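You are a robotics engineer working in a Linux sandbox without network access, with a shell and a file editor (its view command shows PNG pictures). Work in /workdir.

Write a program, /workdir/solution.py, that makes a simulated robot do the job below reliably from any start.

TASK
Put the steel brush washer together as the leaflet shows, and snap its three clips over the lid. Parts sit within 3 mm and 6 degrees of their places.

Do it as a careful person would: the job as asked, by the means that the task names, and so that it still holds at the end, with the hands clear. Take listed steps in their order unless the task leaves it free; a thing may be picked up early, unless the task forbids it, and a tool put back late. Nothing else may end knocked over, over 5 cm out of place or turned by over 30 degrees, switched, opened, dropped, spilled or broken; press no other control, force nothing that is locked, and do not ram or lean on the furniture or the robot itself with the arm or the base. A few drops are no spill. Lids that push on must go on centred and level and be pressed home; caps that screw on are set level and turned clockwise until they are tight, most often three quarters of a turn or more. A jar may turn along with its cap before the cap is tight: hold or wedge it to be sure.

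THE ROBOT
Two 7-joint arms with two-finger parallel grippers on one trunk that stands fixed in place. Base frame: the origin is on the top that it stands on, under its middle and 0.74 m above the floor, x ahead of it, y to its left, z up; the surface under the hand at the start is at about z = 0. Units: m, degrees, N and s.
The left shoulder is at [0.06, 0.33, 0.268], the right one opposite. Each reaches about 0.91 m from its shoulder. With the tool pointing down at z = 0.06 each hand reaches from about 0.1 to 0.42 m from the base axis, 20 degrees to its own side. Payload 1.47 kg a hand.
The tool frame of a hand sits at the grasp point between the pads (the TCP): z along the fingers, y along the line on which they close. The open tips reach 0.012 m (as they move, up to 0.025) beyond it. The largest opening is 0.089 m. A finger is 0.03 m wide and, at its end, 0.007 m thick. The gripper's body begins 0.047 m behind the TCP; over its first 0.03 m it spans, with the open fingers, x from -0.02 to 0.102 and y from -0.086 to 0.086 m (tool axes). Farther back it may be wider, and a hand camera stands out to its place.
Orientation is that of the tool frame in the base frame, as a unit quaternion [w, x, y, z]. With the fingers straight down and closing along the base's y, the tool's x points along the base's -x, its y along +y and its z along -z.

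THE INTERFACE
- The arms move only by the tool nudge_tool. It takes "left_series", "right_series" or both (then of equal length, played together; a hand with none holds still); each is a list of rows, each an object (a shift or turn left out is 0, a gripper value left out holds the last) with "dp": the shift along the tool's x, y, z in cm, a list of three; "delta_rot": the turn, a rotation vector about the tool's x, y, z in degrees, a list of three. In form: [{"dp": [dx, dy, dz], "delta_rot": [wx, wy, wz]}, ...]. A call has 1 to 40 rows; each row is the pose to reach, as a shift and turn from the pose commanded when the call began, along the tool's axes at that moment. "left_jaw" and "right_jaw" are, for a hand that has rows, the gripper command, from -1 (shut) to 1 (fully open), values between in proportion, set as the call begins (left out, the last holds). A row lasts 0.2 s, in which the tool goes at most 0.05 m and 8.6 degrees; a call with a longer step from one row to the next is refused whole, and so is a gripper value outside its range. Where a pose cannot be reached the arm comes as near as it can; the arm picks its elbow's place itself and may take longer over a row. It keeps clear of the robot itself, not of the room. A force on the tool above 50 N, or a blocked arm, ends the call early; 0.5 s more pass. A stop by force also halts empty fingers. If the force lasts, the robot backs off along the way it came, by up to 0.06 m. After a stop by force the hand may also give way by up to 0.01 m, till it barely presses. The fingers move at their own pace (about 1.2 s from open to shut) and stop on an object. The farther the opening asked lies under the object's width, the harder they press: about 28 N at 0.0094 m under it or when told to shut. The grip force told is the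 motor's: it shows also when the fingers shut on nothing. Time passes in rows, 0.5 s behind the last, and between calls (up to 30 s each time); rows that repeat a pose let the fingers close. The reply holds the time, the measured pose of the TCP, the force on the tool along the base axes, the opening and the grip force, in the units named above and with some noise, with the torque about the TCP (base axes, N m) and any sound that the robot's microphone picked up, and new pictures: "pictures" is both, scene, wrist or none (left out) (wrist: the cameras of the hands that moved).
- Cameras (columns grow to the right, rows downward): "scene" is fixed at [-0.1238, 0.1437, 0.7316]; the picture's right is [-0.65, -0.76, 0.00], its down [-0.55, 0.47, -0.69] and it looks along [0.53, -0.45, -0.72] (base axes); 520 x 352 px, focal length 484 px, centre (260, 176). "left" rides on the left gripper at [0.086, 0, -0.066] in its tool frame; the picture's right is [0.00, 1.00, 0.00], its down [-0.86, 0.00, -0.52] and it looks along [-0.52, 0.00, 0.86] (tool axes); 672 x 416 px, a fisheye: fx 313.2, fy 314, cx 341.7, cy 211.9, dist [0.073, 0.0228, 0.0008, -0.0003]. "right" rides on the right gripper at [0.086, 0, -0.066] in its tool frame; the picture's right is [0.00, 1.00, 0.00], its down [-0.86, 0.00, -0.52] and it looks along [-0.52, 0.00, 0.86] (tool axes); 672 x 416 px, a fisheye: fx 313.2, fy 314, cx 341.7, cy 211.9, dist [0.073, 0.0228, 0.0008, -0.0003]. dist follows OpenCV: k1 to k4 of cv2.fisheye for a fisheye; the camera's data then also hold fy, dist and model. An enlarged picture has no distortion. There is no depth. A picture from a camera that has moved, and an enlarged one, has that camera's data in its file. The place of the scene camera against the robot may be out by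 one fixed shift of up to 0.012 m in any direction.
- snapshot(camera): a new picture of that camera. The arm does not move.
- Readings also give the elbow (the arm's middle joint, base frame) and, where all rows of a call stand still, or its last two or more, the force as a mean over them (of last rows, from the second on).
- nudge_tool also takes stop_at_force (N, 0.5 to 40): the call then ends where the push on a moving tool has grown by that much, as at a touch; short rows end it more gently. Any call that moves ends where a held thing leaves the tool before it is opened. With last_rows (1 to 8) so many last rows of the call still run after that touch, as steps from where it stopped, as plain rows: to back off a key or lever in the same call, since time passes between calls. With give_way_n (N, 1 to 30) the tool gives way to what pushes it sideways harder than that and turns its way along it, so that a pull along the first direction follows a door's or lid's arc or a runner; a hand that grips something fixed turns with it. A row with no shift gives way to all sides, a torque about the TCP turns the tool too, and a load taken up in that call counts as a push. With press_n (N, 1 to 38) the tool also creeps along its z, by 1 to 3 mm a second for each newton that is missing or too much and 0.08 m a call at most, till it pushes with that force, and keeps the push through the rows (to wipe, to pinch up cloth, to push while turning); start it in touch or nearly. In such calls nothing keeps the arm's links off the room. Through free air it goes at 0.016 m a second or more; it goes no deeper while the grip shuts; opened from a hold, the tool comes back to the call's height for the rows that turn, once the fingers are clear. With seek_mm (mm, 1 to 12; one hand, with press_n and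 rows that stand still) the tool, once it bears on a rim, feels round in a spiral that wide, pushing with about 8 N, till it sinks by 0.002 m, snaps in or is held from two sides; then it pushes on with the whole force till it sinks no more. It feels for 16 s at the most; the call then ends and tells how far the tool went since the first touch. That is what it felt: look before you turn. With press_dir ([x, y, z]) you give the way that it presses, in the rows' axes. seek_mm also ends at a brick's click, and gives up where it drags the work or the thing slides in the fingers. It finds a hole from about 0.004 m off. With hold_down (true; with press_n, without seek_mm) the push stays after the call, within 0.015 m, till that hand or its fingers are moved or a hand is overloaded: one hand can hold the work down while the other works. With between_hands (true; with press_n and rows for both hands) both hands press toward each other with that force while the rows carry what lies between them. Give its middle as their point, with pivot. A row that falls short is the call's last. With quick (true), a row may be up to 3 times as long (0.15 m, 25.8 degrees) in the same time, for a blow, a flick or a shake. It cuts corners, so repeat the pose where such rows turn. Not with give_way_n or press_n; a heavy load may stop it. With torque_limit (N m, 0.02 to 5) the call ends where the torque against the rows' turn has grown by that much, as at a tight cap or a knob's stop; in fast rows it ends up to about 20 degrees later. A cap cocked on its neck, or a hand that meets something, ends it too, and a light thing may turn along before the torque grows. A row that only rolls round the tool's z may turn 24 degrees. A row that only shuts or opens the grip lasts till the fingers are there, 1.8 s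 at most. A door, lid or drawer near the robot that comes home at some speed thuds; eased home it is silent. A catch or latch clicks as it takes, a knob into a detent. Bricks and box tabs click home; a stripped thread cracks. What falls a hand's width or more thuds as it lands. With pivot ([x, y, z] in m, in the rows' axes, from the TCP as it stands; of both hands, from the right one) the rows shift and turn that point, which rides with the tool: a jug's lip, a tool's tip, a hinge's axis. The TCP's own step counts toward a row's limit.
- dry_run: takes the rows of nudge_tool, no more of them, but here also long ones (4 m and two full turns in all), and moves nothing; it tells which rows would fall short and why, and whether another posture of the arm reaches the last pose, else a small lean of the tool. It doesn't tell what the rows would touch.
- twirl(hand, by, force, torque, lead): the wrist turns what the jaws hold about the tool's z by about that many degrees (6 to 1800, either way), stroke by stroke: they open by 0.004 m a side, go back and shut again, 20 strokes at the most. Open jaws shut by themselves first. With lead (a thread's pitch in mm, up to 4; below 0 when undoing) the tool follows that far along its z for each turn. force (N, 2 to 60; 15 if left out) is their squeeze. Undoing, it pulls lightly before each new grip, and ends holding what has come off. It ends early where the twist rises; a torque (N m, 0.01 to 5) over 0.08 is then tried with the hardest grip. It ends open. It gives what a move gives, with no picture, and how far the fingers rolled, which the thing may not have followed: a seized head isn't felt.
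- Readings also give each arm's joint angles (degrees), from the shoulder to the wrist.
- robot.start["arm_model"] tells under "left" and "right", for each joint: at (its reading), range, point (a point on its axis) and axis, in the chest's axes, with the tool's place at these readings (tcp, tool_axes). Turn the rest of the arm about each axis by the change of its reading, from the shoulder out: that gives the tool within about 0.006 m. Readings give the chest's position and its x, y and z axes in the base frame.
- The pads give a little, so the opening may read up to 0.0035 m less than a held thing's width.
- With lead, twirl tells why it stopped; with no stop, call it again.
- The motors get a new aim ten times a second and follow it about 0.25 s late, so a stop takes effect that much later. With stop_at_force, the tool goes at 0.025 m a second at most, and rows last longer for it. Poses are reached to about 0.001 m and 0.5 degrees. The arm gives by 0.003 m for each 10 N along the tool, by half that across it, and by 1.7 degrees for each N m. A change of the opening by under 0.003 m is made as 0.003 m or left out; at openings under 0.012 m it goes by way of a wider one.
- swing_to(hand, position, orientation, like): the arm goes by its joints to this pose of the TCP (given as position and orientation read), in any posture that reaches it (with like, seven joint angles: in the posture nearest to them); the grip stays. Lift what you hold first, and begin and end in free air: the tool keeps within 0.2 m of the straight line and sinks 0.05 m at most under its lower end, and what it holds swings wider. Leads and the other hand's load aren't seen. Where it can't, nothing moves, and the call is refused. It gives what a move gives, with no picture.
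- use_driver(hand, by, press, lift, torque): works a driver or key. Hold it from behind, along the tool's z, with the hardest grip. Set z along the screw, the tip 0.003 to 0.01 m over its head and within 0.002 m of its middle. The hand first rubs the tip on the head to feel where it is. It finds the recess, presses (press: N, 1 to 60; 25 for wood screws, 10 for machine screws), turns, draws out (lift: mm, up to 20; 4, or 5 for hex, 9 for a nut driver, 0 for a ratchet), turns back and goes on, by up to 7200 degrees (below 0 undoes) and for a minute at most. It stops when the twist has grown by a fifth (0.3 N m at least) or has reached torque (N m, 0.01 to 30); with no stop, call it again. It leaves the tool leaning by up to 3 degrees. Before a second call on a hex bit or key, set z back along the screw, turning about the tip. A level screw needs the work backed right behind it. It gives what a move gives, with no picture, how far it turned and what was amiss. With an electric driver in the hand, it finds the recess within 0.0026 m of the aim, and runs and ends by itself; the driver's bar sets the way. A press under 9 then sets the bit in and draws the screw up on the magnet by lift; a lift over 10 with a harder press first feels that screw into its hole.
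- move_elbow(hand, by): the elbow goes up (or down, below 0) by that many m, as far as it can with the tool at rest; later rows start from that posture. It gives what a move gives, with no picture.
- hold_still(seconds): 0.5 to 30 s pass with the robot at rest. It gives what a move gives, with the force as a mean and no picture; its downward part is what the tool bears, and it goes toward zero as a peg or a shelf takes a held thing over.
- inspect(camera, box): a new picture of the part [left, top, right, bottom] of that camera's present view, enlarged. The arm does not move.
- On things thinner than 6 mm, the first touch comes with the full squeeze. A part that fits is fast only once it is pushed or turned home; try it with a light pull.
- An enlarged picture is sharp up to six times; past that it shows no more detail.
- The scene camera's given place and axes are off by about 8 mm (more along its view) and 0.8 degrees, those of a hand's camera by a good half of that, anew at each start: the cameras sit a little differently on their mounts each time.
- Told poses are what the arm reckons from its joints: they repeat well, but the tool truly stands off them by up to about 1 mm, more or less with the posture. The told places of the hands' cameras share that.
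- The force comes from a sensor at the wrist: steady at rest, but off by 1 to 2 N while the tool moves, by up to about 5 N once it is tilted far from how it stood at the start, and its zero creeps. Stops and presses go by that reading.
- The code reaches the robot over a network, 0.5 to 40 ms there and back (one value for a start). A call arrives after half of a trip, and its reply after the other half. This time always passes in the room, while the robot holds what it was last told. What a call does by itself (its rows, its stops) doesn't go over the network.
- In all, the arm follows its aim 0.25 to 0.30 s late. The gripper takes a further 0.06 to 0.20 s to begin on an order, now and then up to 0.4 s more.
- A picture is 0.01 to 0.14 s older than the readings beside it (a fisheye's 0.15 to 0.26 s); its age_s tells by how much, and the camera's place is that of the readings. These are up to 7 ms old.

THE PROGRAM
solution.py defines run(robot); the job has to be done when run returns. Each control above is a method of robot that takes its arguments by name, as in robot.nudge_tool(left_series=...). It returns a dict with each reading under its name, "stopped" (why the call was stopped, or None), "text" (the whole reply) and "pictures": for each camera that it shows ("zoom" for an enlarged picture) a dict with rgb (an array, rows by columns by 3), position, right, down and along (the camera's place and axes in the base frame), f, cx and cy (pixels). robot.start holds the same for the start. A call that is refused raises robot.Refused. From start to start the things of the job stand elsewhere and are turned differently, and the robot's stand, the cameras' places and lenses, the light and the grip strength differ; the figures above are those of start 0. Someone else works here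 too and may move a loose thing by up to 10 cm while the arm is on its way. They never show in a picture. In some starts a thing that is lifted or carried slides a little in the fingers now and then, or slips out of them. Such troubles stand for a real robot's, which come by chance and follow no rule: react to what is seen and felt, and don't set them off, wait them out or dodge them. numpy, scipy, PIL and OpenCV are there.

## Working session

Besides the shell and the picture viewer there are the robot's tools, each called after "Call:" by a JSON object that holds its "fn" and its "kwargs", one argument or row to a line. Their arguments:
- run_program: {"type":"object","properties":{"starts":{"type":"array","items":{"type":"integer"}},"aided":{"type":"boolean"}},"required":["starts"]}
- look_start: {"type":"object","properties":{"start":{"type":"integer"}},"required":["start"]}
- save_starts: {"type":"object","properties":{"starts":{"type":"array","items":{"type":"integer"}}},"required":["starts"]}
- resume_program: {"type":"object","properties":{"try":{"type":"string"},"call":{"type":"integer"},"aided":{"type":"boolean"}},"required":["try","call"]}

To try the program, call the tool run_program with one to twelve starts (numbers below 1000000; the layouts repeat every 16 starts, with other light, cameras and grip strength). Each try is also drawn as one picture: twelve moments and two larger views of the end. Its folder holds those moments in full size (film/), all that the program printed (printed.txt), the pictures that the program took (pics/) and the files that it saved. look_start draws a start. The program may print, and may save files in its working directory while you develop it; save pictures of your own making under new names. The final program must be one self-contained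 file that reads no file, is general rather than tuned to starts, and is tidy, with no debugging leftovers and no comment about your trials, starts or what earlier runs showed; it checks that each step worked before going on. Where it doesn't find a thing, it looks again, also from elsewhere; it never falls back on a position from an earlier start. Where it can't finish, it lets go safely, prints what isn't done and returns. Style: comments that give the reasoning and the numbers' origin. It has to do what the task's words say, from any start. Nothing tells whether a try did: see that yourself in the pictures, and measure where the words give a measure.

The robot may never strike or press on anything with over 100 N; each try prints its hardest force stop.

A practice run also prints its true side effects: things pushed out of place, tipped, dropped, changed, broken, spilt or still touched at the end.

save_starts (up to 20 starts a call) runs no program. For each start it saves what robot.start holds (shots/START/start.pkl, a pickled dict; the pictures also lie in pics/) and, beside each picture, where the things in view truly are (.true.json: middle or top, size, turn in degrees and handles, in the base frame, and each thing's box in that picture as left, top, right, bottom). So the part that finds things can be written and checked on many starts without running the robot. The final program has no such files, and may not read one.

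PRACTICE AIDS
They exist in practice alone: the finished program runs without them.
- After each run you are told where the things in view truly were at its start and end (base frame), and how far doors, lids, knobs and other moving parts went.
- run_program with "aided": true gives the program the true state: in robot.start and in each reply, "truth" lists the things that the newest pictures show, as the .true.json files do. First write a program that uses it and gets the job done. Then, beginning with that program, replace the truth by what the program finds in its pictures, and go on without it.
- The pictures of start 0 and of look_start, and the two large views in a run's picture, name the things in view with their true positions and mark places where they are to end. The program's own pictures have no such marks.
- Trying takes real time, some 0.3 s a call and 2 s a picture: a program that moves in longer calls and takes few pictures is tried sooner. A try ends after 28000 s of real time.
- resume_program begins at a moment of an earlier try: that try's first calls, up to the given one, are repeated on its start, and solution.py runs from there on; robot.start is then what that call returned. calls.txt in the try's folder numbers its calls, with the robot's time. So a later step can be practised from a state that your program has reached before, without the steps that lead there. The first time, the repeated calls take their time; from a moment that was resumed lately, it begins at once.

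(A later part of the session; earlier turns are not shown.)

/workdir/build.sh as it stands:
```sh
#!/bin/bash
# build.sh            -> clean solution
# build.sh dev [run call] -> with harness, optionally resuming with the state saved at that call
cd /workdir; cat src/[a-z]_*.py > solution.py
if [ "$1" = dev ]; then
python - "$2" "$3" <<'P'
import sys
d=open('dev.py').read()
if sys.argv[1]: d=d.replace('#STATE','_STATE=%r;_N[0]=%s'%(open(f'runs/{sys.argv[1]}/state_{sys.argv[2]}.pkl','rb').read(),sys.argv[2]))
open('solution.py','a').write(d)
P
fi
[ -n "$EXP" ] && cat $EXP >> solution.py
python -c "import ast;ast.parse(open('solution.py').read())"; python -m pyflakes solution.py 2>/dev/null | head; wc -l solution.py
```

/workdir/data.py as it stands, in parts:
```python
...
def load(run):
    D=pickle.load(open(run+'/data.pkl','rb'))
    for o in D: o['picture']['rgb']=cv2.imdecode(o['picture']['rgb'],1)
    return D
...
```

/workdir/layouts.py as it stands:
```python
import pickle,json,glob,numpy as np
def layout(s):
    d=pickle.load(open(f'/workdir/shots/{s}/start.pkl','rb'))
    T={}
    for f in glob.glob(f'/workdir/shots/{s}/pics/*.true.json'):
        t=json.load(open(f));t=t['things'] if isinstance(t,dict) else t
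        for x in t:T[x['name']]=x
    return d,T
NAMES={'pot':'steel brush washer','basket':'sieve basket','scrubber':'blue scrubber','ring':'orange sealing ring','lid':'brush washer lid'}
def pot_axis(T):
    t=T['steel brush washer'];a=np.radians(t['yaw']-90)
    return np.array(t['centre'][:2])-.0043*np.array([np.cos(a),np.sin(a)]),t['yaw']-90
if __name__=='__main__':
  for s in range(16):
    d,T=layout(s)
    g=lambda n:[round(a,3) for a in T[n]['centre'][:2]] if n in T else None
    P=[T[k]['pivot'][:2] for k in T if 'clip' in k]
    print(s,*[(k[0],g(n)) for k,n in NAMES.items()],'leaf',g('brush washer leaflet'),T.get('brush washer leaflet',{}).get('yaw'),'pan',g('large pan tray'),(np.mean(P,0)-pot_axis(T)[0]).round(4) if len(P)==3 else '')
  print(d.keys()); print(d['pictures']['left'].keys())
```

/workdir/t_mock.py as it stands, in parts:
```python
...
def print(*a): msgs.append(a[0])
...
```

```bash
cd /workdir && export OMP_NUM_THREADS=1 OPENBLAS_NUM_THREADS=1; (python t_mock.py src 2 4 5 7 9 > mock_a.txt 2>&1 &); timeout 570 python t_mock.py src 10 11 12 14 15 > mock_b.txt 2>&1; sleep 20; cat mock_a.txt mock_b.txt
```

```text
2 {'deg': 2435, 'mv_card': 110, 'sw_card': 116, 'sw_wall': 33, 'sw_z': 113} other ways 0 [] 76s
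4 {'deg': 2932, 'mv_card': 64, 'sw_card': 72, 'sw_wall': 17, 'sw_z': 113} other ways 0 [] 82s
5 {'deg': 3059, 'mv_card': 38, 'sw_card': 56, 'sw_wall': 19, 'sw_z': 114} other ways 0 [] 86s
7 {'deg': 2629, 'mv_card': 22, 'sw_card': 36, 'sw_wall': 26, 'sw_z': 111} other ways 0 [] 78s
9 {'deg': 3030, 'mv_card': 32, 'sw_card': 69, 'sw_wall': 33, 'sw_z': 109} other ways 0 [] 85s
10 {'deg': 3598, 'mv_card': 129, 'sw_card': 75, 'sw_wall': 29, 'sw_z': 114} other ways 0 [] 82s
11 {'deg': 3139, 'mv_card': 53, 'sw_card': 41, 'sw_wall': 34, 'sw_z': 113} other ways 1 [] 82s
12 {'deg': 3449, 'mv_card': 10, 'sw_card': 18, 'sw_wall': 40, 'sw_z': 114} other ways 0 [] 85s
14 {'deg': 2586, 'mv_card': 37, 'sw_card': 54, 'sw_wall': 33, 'sw_z': 114} other ways 0 [] 78s
15 {'deg': 2964, 'mv_card': 17, 'sw_card': 35, 'sw_wall': 76, 'sw_z': 114} other ways 0 [] 83s
```

View /workdir/runs/037_start105/film.png

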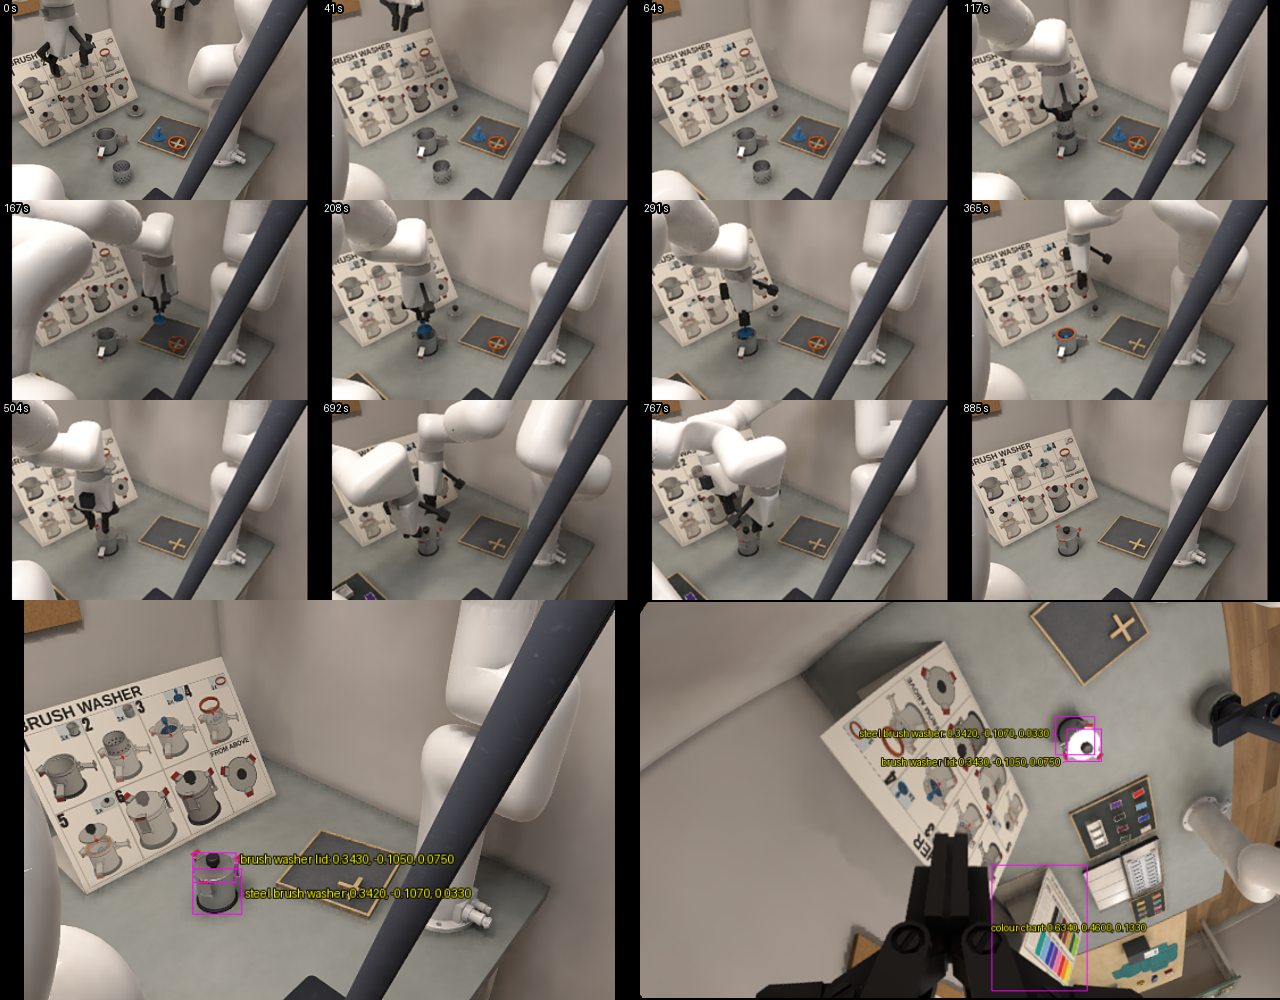

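View /workdir/runs/037_start99/film.png

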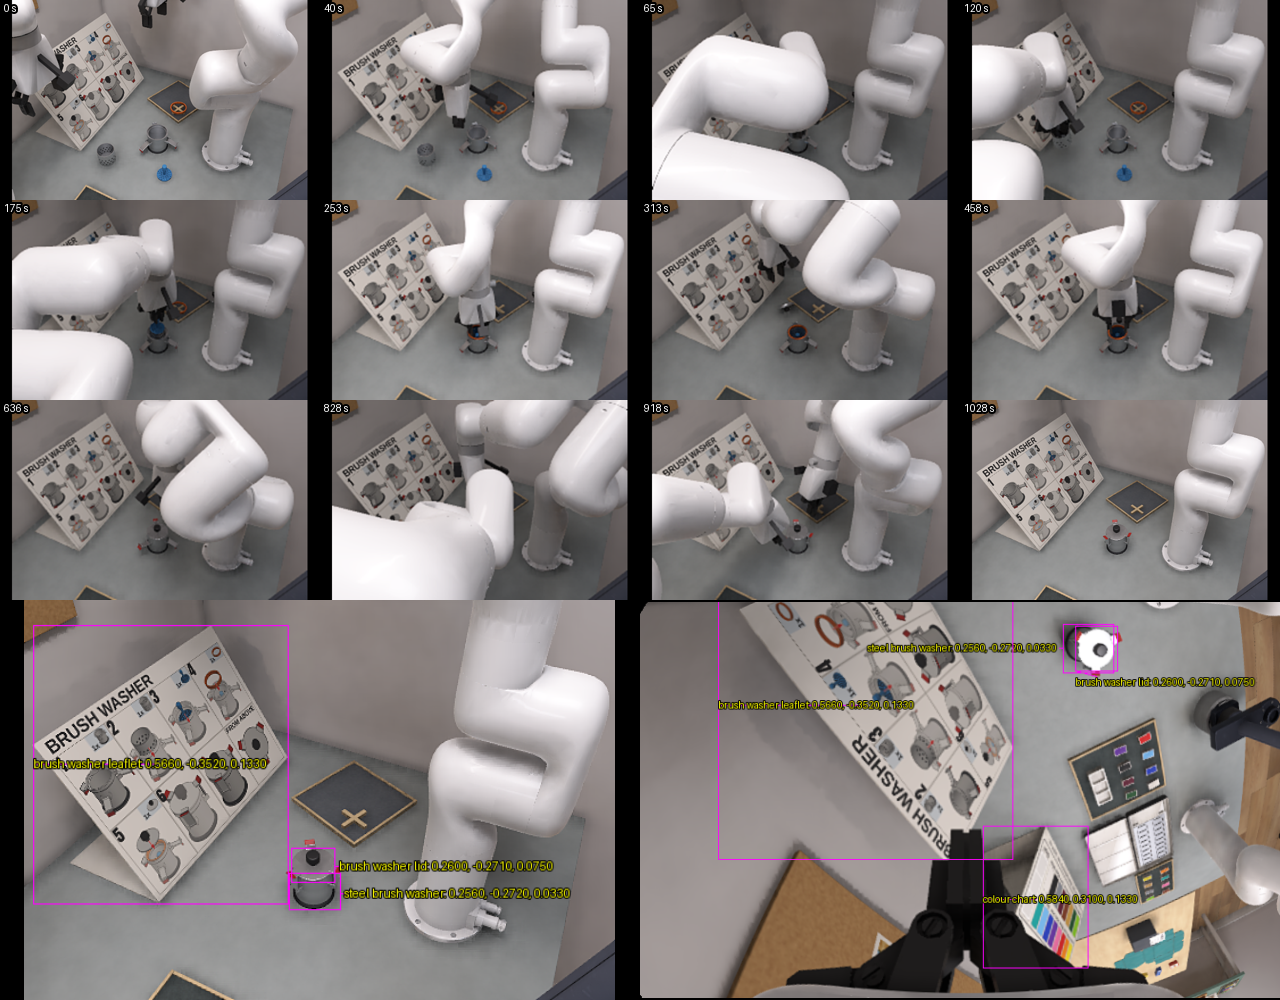

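```bash
cd /workdir && python - <<'E'
from PIL import Image, ImageDraw
import json,glob,os
fs=sorted(glob.glob('runs/037_start105/pics/*.png'))
ins=[l.split() for l in open('runs/037_start105/calls.txt') if 'inspect' in l or 'snapshot' in l]
fs=fs[3:]
print(len(fs),len(ins))
sel=[(f,i) for f,i in zip(fs,ins) if 150<float(i[1])<300]
out=Image.new('RGB',(380*5,380*((len(sel)+4)//5)))
for k,(f,i) in enumerate(sel):
    im=Image.open(f).convert('RGB'); im.thumbnail((380,380))
    j=json.load(open(f[:-4]+'.json'))
    ImageDraw.Draw(im).text((4,4),f'{os.path.basename(f)} c{i[0]} {i[1]}s',fill=(255,255,0))
    print(f,i[:2],j['position'],j['along'])
    out.paste(im,((k%5)*380,(k//5)*380))
out.save('tmp_105.png')
E
awk '$2>165 && $2<260' runs/037_start105/calls.txt | tr '\n' ';'
```

```text
67 67
runs/037_start105/pics/104_zoom.png ['84', '154.3'] [0.217, -0.2245, 0.2171] [0.3918, -0.3309, -0.8586]
runs/037_start105/pics/106_zoom.png ['86', '156.2'] [0.1834, -0.1955, 0.1549] [0.3961, -0.3365, -0.8544]
runs/037_start105/pics/116_zoom.png ['94', '167.3'] [0.1838, -0.1961, 0.212] [0.3944, -0.3365, -0.8551]
runs/037_start105/pics/118_zoom.png ['96', '170.6'] [0.266, -0.0675, 0.2113] [0.4692, -0.2178, -0.8558]
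runs/037_start105/pics/120_zoom.png ['98', '171.9'] [0.2684, -0.0689, 0.2082] [0.4802, -0.2199, -0.8492]
runs/037_start105/pics/130_zoom.png ['107', '183.8'] [0.2703, -0.0675, 0.2096] [0.4713, -0.225, -0.8528]
runs/037_start105/pics/140_zoom.png ['116', '195.8'] [0.2678, -0.0672, 0.2092] [0.4711, -0.2245, -0.853]
runs/037_start105/pics/151_zoom.png ['125', '207.9'] [0.2691, -0.0669, 0.2108] [0.4611, -0.2175, -0.8603]
runs/037_start105/pics/160_zoom.png ['133', '222.5'] [0.2709, -0.0675, 0.2124] [0.4399, -0.221, -0.8705]
runs/037_start105/pics/185_zoom.png ['155', '268.1'] [0.2181, -0.2779, 0.2168] [0.3925, 0.3273, -0.8595]
runs/037_start105/pics/187_zoom.png ['157', '269.8'] [0.1869, -0.3083, 0.1555] [0.3926, 0.3275, -0.8595]
runs/037_start105/pics/196_zoom.png ['165', '280.9'] [0.1878, -0.3088, 0.2115] [0.3933, 0.3309, -0.8578]
runs/037_start105/pics/198_zoom.png ['167', '283.8'] [0.296, -0.175, 0.2119] [0.2933, 0.4206, -0.8586]
92 165.1 s nudge_tool;93 167.3 s nudge_tool;94 167.3 s inspect;95 170.5 s nudge_tool;96 170.6 s inspect;97 171.9 s nudge_tool;98 171.9 s inspect;99 173.2 s nudge_tool;100 174.8 s nudge_tool;101 176.0 s nudge_tool;102 177.1 s nudge_tool;103 178.3 s nudge_tool;104 179.4 s nudge_tool;105 182.2 s nudge_tool;106 183.8 s nudge_tool;107 183.8 s inspect;108 185.2 s nudge_tool;109 186.7 s nudge_tool;110 187.9 s nudge_tool;111 189.0 s nudge_tool;112 190.2 s nudge_tool;113 191.4 s nudge_tool;114 194.2 s nudge_tool;115 195.7 s nudge_tool;116 195.8 s inspect;117 197.1 s nudge_tool;118 198.7 s nudge_tool;119 199.8 s nudge_tool;120 201.0 s nudge_tool;121 202.2 s nudge_tool;122 203.3 s nudge_tool;123 206.3 s nudge_tool;124 207.8 s nudge_tool;125 207.9 s inspect;126 209.2 s nudge_tool;127 210.8 s nudge_tool;128 211.9 s nudge_tool;129 215.3 s nudge_tool;130 218.2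 s nudge_tool;131 219.9 s nudge_tool;132 222.4 s nudge_tool;133 222.5 s inspect;134 223.8 s nudge_tool;135 225.4 s nudge_tool;136 226.6 s nudge_tool;137 227.7 s nudge_tool;138 228.9 s nudge_tool;139 230.0 s nudge_tool;140 232.6 s nudge_tool;141 234.2 s nudge_tool;142 235.4 s nudge_tool;143 237.9 s nudge_tool;144 243.9 s nudge_tool;145 245.3 s nudge_tool;146 247.1 s nudge_tool;147 248.2 s nudge_tool;148 250.0 s nudge_tool;
```

View /workdir/tmp_105.png

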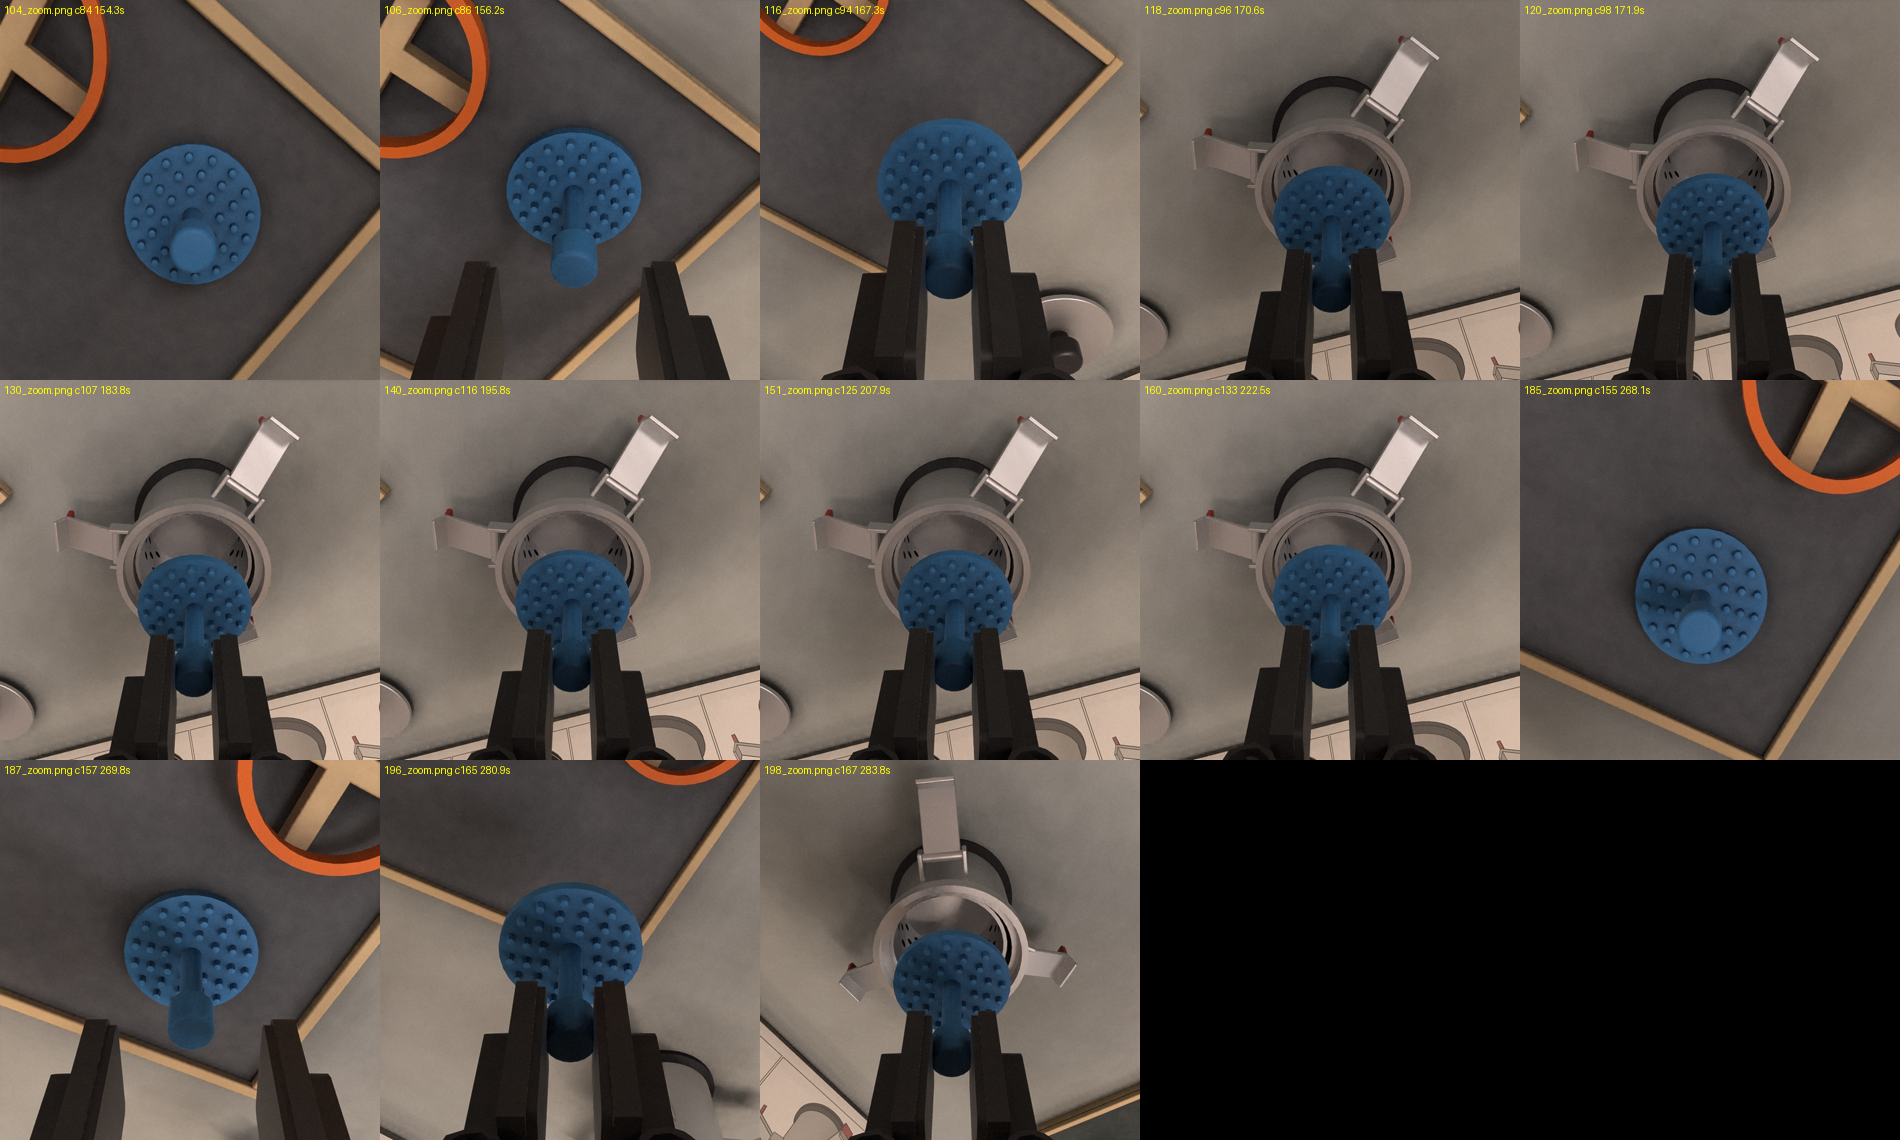

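```bash
cd /workdir && cat > solution.py <<'E'
def run(robot):
    s = robot.start
    for k in s:
        if k.startswith('left_') or k in ('clock','stopped'): print(k, s[k])
    o = robot.snapshot(camera='left')
    for t in o.get('truth', []):
        if any(n in t['name'] for n in ('scrubber','basket','steel')): print({k: t.get(k) for k in ('name','centre','tilt','foot_top_z')})
        if 'clip' in t['name']: print(t.get('pivot'))
E
```

```text
(no output)
```

Call:
{"fn": "resume_program", "kwargs": {
  "try": "037_start105",
  "call": 105,
  "aided": true
}}

```text
start 105: the program ran to its end; ended at 182 s after 1 calls; force stops 0; side effects: bw pad is still touched; picture: runs/040_start105/film.png
truly, at the start (base frame, m): steel brush washer middle [0.345, -0.106, 0.033], turned -30.0 degrees; sieve basket middle [0.221, -0.051, 0.025], turned 7.0 degrees; blue scrubber middle [0.251, -0.25, 0.029], turned 98.0 degrees; orange sealing ring middle [0.179, -0.26, 0.018], turned -77.0 degrees; brush washer lid middle [0.418, -0.308, 0.015], turned -23.0 degrees; second toggle clip middle [0.402, -0.103, 0.033], turned to 115.0 degrees (shut 0.0, open 115.0); brush washer leaflet middle [0.59, -0.185, 0.133], turned -94.0 degrees; third toggle clip middle [0.319, -0.056, 0.033], turned to 115.0 degrees (shut 0.0, open 115.0); first toggle clip middle [0.319, -0.151, 0.033], turned to 115.0 degrees (shut 0.0, open 115.0); violet watercolour pan middle [0.307, 0.127, 0.012], turned -96.0 degrees; draining tray middle [0.227, -0.29, 0.007], turned -77.0 degrees; three well mixing dish middle [0.377, 0.197, 0.014], turned -90.0 degrees; scarlet watercolour pan middle [0.243, 0.127, 0.012], turned -85.0 degrees; black watercolour pan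 middle [0.307, 0.176, 0.012], turned -87.0 degrees; large pan tray middle [0.315, 0.197, 0.005], turned -90.0 degrees; sky watercolour pan middle [0.243, 0.173, 0.012], turned -96.0 degrees
truly, at the end (base frame, m): steel brush washer middle [0.345, -0.106, 0.033], turned -30.0 degrees; sieve basket middle [0.346, -0.103, 0.031], turned 18.0 degrees; blue scrubber middle [0.349, -0.105, 0.078], turned 114.0 degrees; orange sealing ring middle [0.179, -0.26, 0.018], turned -77.0 degrees; brush washer lid middle [0.418, -0.308, 0.015], turned -23.0 degrees; second toggle clip middle [0.402, -0.103, 0.033], turned to 115.0 degrees (shut 0.0, open 115.0); first toggle clip middle [0.319, -0.151, 0.033], turned to 115.0 degrees (shut 0.0, open 115.0); third toggle clip middle [0.319, -0.056, 0.033], turned to 115.0 degrees (shut 0.0, open 115.0); brush washer leaflet middle [0.59, -0.185, 0.133], turned -94.0 degrees; draining tray middle [0.227, -0.29, 0.007], turned -77.0 degrees; violet watercolour pan middle [0.307, 0.127, 0.012], turned -96.0 degrees; scarlet watercolour pan middle [0.243, 0.127, 0.012], turned -85.0 degrees; black watercolour pan middle [0.307, 0.176, 0.012], turned -87.0 degrees; sky watercolour pan middle [0.243, 0.173, 0.012], turned -96.0 degrees; three well mixing dish middle [0.377, 0.197, 0.014], turned -90.0 degrees; large pan tray middle [0.315, 0.197, 0.005], turned -90.0 degrees
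truly, parts that move: second toggle clip turns from 0 (shut) to 115 (open) degrees: 115 at the start, 115 to 115 on the way, 115 at the end; third toggle clip turns from 0 (shut) to 115 (open) degrees: 115 at the start, 115 to 115 on the way, 115 at the end; first toggle clip turns from 0 (shut) to 115 (open) degrees: 115 at the start, 115 to 115 on the way, 115 at the end
stopped stopped in row 11 (left hand): the force on the tool changed by as much as was asked; the commanded pose now lies on the row's line, as far along as the tool got
clock 182.2
left_position [0.3483, -0.1046, 0.1189]
left_orientation [0.009, 0.212, 0.977, -0.002]
left_contact_force [0.0, 0.2, 0.8]
left_moment [-0.03, 0.04, 0.0]
left_grip_width 0.0125
left_gripper_force 22.7
left_joint angles [61.8, 16.7, -5.5, 114.9, 1.5, 47.6, -148.9]
left_elbow [0.128, 0.214, 0.534]
{'name': 'steel brush washer', 'centre': [0.345, -0.106, 0.033], 'tilt': 0, 'foot_top_z': [0.0, 0.066]}
{'name': 'sieve basket', 'centre': [0.346, -0.103, 0.031], 'tilt': 0, 'foot_top_z': [0.006, 0.056]}
{'name': 'blue scrubber', 'centre': [0.349, -0.105, 0.078], 'tilt': 1, 'foot_top_z': [0.055, 0.101]}
[0.384, -0.103, 0.042]
[0.328, -0.136, 0.042]
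[0.328, -0.071, 0.042]
```

```bash
cd /workdir && ./build.sh; sed -n 1,330p src/d_see.py
```

```text
1826 solution.py


# ------------------------------------------------------------------ seeing

def sample(image, uv):
    """The image's values at the pixels uv, interpolated; zero outside it."""
    flat = np.ascontiguousarray(uv.reshape(-1, uv.shape[-2], 2), np.float32)
    return cv2.remap(image, flat, None, cv2.INTER_LINEAR).reshape(uv.shape[:-1] + image.shape[2:])


class View:
    """A picture from a hand, with the camera's place and the picture's edges."""

    def __init__(self, picture, arm):
        self.picture, self.rgb = picture, picture['rgb']
        self.tool, self.opening, self.blurred = arm.pose, arm.opening, {}
        self.set_mount(np.zeros(6) if arm.mount is None else arm.mount)

    def set_mount(self, mount):
        """Place the camera by a shift and a turn from where it is told to be."""
        axes = np.column_stack([self.picture[k] for k in ('right', 'down', 'along')])
        self.position, self.axes = self.picture['position'] + axes @ mount[:3], axes @ turned(mount[3:])

    def project(self, points):
        lens = self.picture
        x, y, z = np.moveaxis((points - self.position) @ self.axes, -1, 0)
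        if 'dist' in lens:
            r = np.hypot(x, y) + 1e-9
            angle = np.arctan2(r, z)
            gain = angle * np.polyval([*lens['dist'][::-1], 1], angle ** 2) / r
        else:
            gain = 1 / np.maximum(z, 1e-3)
        # The told centre counts from the picture's corner, an array from its first pixel's middle.
        return np.stack([lens['cx'] - 0.5 + lens['f'] * x * gain,
                         lens['cy'] - 0.5 + lens.get('fy', lens['f']) * y * gain], -1)

    def scale(self, point):
        """Pixels a metre at that point."""
        return self.picture['f'] / np.linalg.norm(point - self.position)

    def normals(self, points, tangents):
        along = unit(self.project(points + tangents * MM) - self.project(points))
        return np.stack([-along[..., 1], along[..., 0]], -1)

    @cached_property
    def clear(self):
        """1 where the picture shows the room, 0 on the hand's own fingers and at the border."""
        mask = np.zeros(self.rgb.shape[:2], np.uint8)
        mask[4:-4, 4:-4] = 1
        for box in finger_boxes(self.opening):
            uv = self.project(self.tool[0] + box @ self.tool[1].T)
            cv2.fillConvexPoly(mask, cv2.convexHull(np.clip(uv, -9999, 9999).astype(np.int32)), 0)
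        return mask.astype(np.float32)

    def pass_over(self, shape, pose):
        """Blank the outline of a known thing, 2 mm to each side, so that it bears out nothing else."""
        points = pose[0] + shape.outline(pose, self, 1 * MM)[0] @ pose[1].T
        for pixel in self.project(points).round().astype(int).tolist():
            cv2.circle(self.clear, pixel, round(2 * MM * self.scale(pose[0])), 0, -1)

    @cached_property
    def edges(self):
        """The colour gradient squared as a complex number, so that an edge's sign is of no account.

        It is given in units of the faintest edge that stands out from the picture's grain.
        """
        level = cv2.GaussianBlur(self.rgb.astype(np.float32), (0, 0), 0.7 if 'dist' in self.picture else 1.3)
        dx, dy = (cv2.Sobel(level, -1, *order, scale=1 / 8) for order in ((1, 0), (0, 1)))
        square = np.stack([(dx * dx - dy * dy).mean(-1), (2 * dx * dy).mean(-1)], -1)
        faintest = 12 * np.median(np.linalg.norm(square, axis=-1)) + 0.1
        return square * (self.clear / faintest)[..., None]

    @cached_property
    def warmth(self):
        """Red against blue: about 0 for steel, 0.3 for wood, 0.65 for orange and -0.5 for blue."""
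        red, _, blue = cv2.split(cv2.blur(self.rgb.astype(np.float32), (3, 3)))
        return (red - blue) / (red + blue + 10)

    @cached_property
    def levelled(self):
        """The edges with all clear ones equally strong."""
        return self.edges / (1 + np.linalg.norm(self.edges, axis=-1, keepdims=True))

    @cached_property
    def dots(self):
        """About 1 along a row of the basket's holes, 3.5 mm wide and 10 mm apart, at about 3 cm over the table."""
        grey = self.rgb.mean(-1).astype(np.float32)
        size = MM * self.picture['f'] * abs(self.axes[2, 2]) / (self.position[2] - 0.03)
        around = cv2.morphologyEx(grey, cv2.MORPH_CLOSE, np.ones((int(5 * size),) * 2))
        dark = (grey < 0.6 * around).astype(np.float32)
        # Thin dark lines are worn away by the opening.
        dark = cv2.morphologyEx(dark, cv2.MORPH_OPEN, np.ones((int(1.2 * size),) * 2))
        return cv2.GaussianBlur(4 * dark, (0, 0), 1.5 * size)

    def agreement(self, points, normals, slack):
        """For each point, how well an edge runs past it within slack: from -1 to 1."""
        blur = round(0.5 * slack * self.scale(points.reshape(-1, 3)[0]), 1)
        if blur not in self.blurred:
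            self.blurred[blur] = cv2.GaussianBlur(self.levelled, (0, 0), blur)
        return across(sample(self.blurred[blur], self.project(points)), normals)

    def match(self, points, tangents, reach):
        """The pixel of the nearest clear edge within reach of each point, its normal, and if there is one."""
        uv, normals = self.project(points), self.normals(points, tangents)
        offsets = np.linspace(-1, 1, 21) * reach * self.scale(points[0])
        strength = across(sample(self.edges, uv[:, None] + normals[:, None] * offsets[:, None]), normals[:, None])
        before, here, after = strength[:, :-2], strength[:, 1:-1], strength[:, 2:]
        peaks = (here > before) & (here >= after) & (here > 1)
        merit = peaks * np.log(np.maximum(here, 1)) * (1 - 0.7 * (offsets[1:-1] / offsets[-1]) ** 2)
        pick = np.arange(len(uv)), merit.argmax(1)
        # The top of the parabola through the peak and its neighbours.
        bend = np.minimum(before[pick] - 2 * here[pick] + after[pick], -1e-6)
        offset = offsets[1:-1][pick[1]] + (offsets[1] - offsets[0]) * (before[pick] - after[pick]) / (2 * bend)
        return uv + normals * offset[:, None], normals, peaks[pick]


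def across(edges, normals):
    """The part of the squared gradient that lies along the normals, less the part square to them."""
    x, y = np.moveaxis(normals, -1, 0)
    return edges[..., 0] * (x * x - y * y) + edges[..., 1] * 2 * x * y


@dataclass
class Shape:
    """A round part in its own frame: the origin in the middle of its foot, z along its axis."""
    name: str
    bands: np.ndarray       # solid rings (inner radius, outer radius, bottom, top)
    rims: np.ndarray        # the circles that show as edges (radius, height, rounding), the plainest first
    under: np.ndarray       # those that show from below
    warmth: float           # its colour just inside the first rim
    proof: float            # the length of outline that it shows any way up, and that clutter does not

    @property
    def middle(self):
        return UP * self.bands[:, 3].max() / 2

    def depth(self, frame):
        """How far it reaches below its origin when it is turned to this frame."""
        return np.max(self.bands[:, 1:2] * np.hypot(*frame[2, :2]) - self.bands[:, 2:] * frame[2, 2])

    def hides(self, points, eye):
        """Whether the part stands between the eye and each point."""
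        inner, outer, bottom, top = (self.bands + np.array([1, -1, 1, -1]) * 0.2 * MM).T[:, :, None]
        ray = eye - points
        near, far = np.sort(np.clip((np.array([bottom, top]) - points[:, 2]) / (ray[:, 2] + 1e-9), 0, 1), 0)
        closest = np.clip(-np.sum(points[:, :2] * ray[:, :2], 1) / np.sum(ray[:, :2] ** 2, 1), near, far)
        r = [np.linalg.norm(points[:, :2] + ray[:, :2] * t[..., None], axis=-1) for t in (closest, near, far)]
        return ((far > near) & (r[0] < outer) & (np.maximum(r[1], r[2]) > inner)).any(0)

    def outline(self, pose, view, spacing=2 * MM, others=()):
        """Points and tangents, in the part's frame, of the edges that the view can show, and each one's rim, if any."""
        eye = (view.position - pose[0]) @ pose[1]
        points, tangents = [], []
        for radius, height, rounding in self.rims if eye[2] > 0 else self.under:
            outward = slant(np.linspace(0, 360, int(2 * np.pi * radius / spacing), endpoint=False))
            core = (radius - abs(rounding)) * outward + height * UP
            # A rounded rim shows where the line of sight grazes it; a lower edge's rounding is below zero.
            normal = unit(np.cross(np.cross(UP, outward), eye - core)) * np.sign(eye[2] - height)
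            grazed = normal[:, 2] * rounding >= 0
            points.append((core + abs(rounding) * normal)[grazed])
            tangents.append(np.cross(UP, outward)[grazed])
        rims = len(points)
        for _, radius, bottom, top in self.bands:
            # A tall band also shows the two lines along which the eye grazes it.
            if top - bottom > 11 * MM and radius < 0.9 * np.linalg.norm(eye[:2]):
                graze = np.degrees(np.arccos(radius / np.linalg.norm(eye[:2])))
                heights = np.arange(bottom + spacing, top - spacing / 2, spacing)[:, None] * UP
                for way in (1, -1):
                    points.append(radius * slant(bearing(eye) + way * graze) + heights)
                    tangents.append(np.tile(UP, (len(heights), 1)))
        rim = np.repeat((np.arange(len(points)) + 1) * (np.arange(len(points)) < rims), [len(v) for v in points])
        points, tangents = np.vstack(points), np.vstack(tangents)
        world = pose[0] + points @ pose[1].T
        seen = ~self.hides(points, eye) & (sample(view.clear, view.project(world)) > 0.5)
        for shape, (p, R) in others:
            seen &= ~shape.hides((world - p) @ R, (view.position - p) @ R)
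        return points[seen], tangents[seen], rim[seen]


def round_part(name, bands, rims, under=None, warmth=0.0, proof=125):
    return Shape(name, np.array(bands) * MM, np.array(rims) * MM, np.array(under or rims) * MM, warmth, proof * MM)


# Sizes in mm, measured in enlarged pictures.
POT = round_part('pot', [(0, 34, 0, 4), (26.9, 31, 4, 57), (26.9, 33.2, 57, 60), (30.4, 33.2, 60, 66)],
                 [(33.15, 66, 0), (30.4, 66, 0), (26.9, 60, 0), (26.9, 5.8, 0), (34.1, 0.8, 0)])
BASKET = round_part('basket', [(0, 26.3, 0, 1.5), (24.7, 26.3, 0, 49.3)],
                    [(26.3, 49.3, 0), (24.7, 49.3, 0), (26.4, 0, 0)])
SCRUBBER = round_part('scrubber', [(0, 22.5, 0, 4), (0, 3.5, 4, 33), (0, 6.3, 34, 42), (0, 3.6, 42, 45)],
                      [(22.5, 4, 0), (6.5, 42.1, 2.9)], [(22.5, 0, 0), (6.5, 42.1, 2.9)], warmth=-0.5, proof=85)
RING = round_part('ring', [(26.1, 29.9, 0, 7)], [(29.9, 7, 0), (26.1, 7, 0), (30, 0.2, 0), (26.1, 0, 0)], warmth=0.6)
LID = round_part('lid', [(0, 25.5, 0, 7), (0, 32.9, 7, 9.3), (0, 6, 9.3, 17), (0, 10.8, 18, 26), (0, 7, 26, 30)],
                 [(32.9, 9.3, 0), (11, 25.9, 4.1), (11, 18, -1.3)],
                 [(32.9, 7, 0), (23.5, 0, 0), (11, 25.9, 4.1)], proof=95)
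# The rows of holes in the basket's wall.
HOLES = round_part('holes', BASKET.bands / MM, [(26.3, 19, 0), (26.3, 28, 0), (26.3, 37, 0)])
LEVEL = np.eye(3)


def colour_match(shape, pose, view, shifts):
    """From 0 to 1. The third of the top that suits best gives the colour, as the rest may be hidden."""
    radius, height, _ = shape.rims[0]
    top = pose[0] + ((radius - 1.8 * MM) * slant(np.arange(0, 360, 30)) + height * UP) @ pose[1].T
    tint = np.sort(np.abs(sample(view.warmth, view.project(top + shifts[:, None])) - shape.warmth), 1)[:, 4]
    return np.exp(-(tint / 0.35) ** 4)


def scores(shape, pose, view, shifts, slack, others=()):
    """How well the part agrees with the view when it is moved from the pose by each shift."""
    points, tangents, _ = shape.outline(pose, view, max(3 * slack, 3 * MM), others)
    if len(points) < 8:
        return np.zeros(len(shifts))
    points = pose[0] + points @ pose[1].T
    edges = view.agreement(points + shifts[:, None], view.normals(points, tangents @ pose[1].T), slack)
    return edges.mean(1) * colour_match(shape, pose, view, shifts)


# The table from the arms' columns to the cards and as far aside as the right arm sees, every 2.5 mm (209 rows).
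TABLE = grid(0.32 + span(0.26, 0.0025), -0.28 + span(0.44, 0.0025), [0.0]).reshape(209, -1, 3)


def distance_to(point):
    return np.linalg.norm(TABLE[..., :2] - point[:2], axis=-1)


def peaks(chart, least):
    """The places of a chart's three highest peaks that are over least, the highest first."""
    top = (chart == maximum_filter(chart, 21)) & (chart > least)
    return list(TABLE[top][np.argsort(-chart[top])[:3]])


def edge_chart(views):
    """How much edge wide views show at each place on the table, whatever lies there."""
    places = TABLE + UP * 0.015                 # at about half the height of the parts
    return np.max([sample(np.linalg.norm(view.levelled, axis=-1), view.project(places)) for view in views], 0)


def sightings(shape, views, allowed):
    """The allowed places where wide views seem to show the thing standing upright, the likeliest first."""
    places = TABLE + UP * (0.012 if shape is RING else 0.002)      # the ring lies on a stand
    # An outline serves for a patch of 3 cm.
    patch = places[..., 0] // 0.03 + places[..., 1] // 0.03 * 100
    each = np.zeros((len(views),) + patch.shape)
    for k in np.unique(patch[allowed]):
        here = places[patch == k]
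        for score, view in zip(each, views):
            score[patch == k] = scores(shape, (here.mean(0), LEVEL), view, here - here.mean(0), 2.2 * MM)
    # Views may disagree by a centimetre, and the fingers may hide the part in one of them.
    widened = maximum_filter(each, (1, 5, 5))
    score = (widened.max(0) + widened.mean(0)) / 2 + 0.01 * each.sum(0)
    # Among many edges, as on a printed page, any outline finds some support.
    return peaks(allowed * (score - 0.5 * gaussian_filter(edge_chart(views), 20)), 0.12)


def straight_edge(views, lines, half):
    """Of lines on the table (x, y, heading), the one along which the colour steps most, and that step."""
    points = np.c_[lines[:, :2], np.zeros(len(lines))][:, None] + slant(lines[:, 2:]) * span(half, half / 15)[:, None]
    best = np.zeros(len(lines))
    for view in views:
        a, b = (view.project(points + way * 3 * MM * slant(lines[:, 2:] + 90)) for way in (1, -1))
        rgb = cv2.GaussianBlur(view.rgb.astype(np.float32), (0, 0), 1)
        hidden = sample(view.clear, a) * sample(view.clear, b) < 1
        step = np.where(hidden, np.inf, np.linalg.norm(sample(rgb, a) - sample(rgb, b), axis=-1))
        # Over two thirds of what can be seen must show the step, which a tray's edge is too short for.
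        seen = np.sum(~hidden, 1)
        least = np.sort(step, 1)[np.arange(len(lines)), (0.3 * seen).astype(int)]
        best = np.maximum(best, np.where(seen > 0.45 * hidden.shape[1], least, 0))
    return lines[best.argmax()], best.max()


def search(shape, pose, view, within, deeper, others=()):
    """Move a guessed pose to where the view shows the part: within so far across and so much deeper."""
    for half, step in ((within, 1.5 * MM), (2 * MM, 0.4 * MM)):
        # Along the line of sight only the part's size in the picture changes.
        ray = unit(pose[0] + pose[1][:, 2] * shape.rims[0, 1] - view.position)
        right = unit(np.cross(ray, view.axes[:, 1]))
        steps = grid(span(half, step), span(half, step), span(deeper, 3 * step))
        shifts = steps @ np.array([right, np.cross(ray, right), ray])
        pose = pose[0] + shifts[scores(shape, pose, view, shifts, step, others).argmax()], pose[1]
        deeper = min(deeper, 5 * MM)
    return pose


class Evidence:
    """The edges in one view that lie near a part's outline."""

    def __init__(self, shape, pose, view, reach, others=()):
        points, tangents, rim = shape.outline(pose, view, others=others)
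        self.view, self.sought = view, rim
        if not len(points):
            self.points, self.pixels, self.normals, self.rim = points, points[:, :2], points[:, :2], rim
            return
        pixels, normals, found = view.match(pose[0] + points @ pose[1].T, tangents @ pose[1].T, reach)
        self.points, self.pixels, self.normals, self.rim = points[found], pixels[found], normals[found], rim[found]

    def misses(self, pose):
        """How far each edge lies from the outline of the part at this pose."""
        off = self.view.project(pose[0] + self.points @ pose[1].T) - self.pixels
        return np.sum(off * self.normals, 1) / self.view.scale(pose[0])


def solve(misses, spread):
    """The unknowns, expected within spread of zero, that make the misses least.

    An edge is good to 0.2 mm, and one far off counts little. Neighbours err alike, so
    nine of them count as one.
    """
    def residuals(x):
        off = misses(x * spread) / (0.2 * MM)
        return np.r_[np.sign(off) * np.sqrt(np.log1p(off ** 2)) / 3, x]

    return least_squares(residuals, np.zeros(len(spread)), method='lm').x * spread


def fit(shape, pose, views, spread, others=()):
    """The pose near a guess that suits the views best, and the share of its outline that they show.

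    The spread says how far the guess may be out: along x, y and z, and in tilt.
    """
    def moved(x):
        # It tilts about the middle of its plainest rim.
        frame = pose[1] @ turned(np.r_[x[3:], 0])
        return pose[0] + x[:3] + (pose[1] - frame)[:, 2] * shape.rims[0, 1], frame

    best, spread = pose, np.r_[spread[:3], np.radians([spread[3]] * 2)]
    for reach in (1.2 * MM, 0.8 * MM, 0.6 * MM):
        found = [Evidence(shape, best, view, reach, others) for view in views]
        best = moved(solve(lambda x: np.concatenate([e.misses(moved(x)) for e in found]), spread))
    # Each rim counts alike, since some other round thing may well match one of them.
    sought, close = (np.bincount(np.concatenate(v), minlength=9)[1:] for v in (
```

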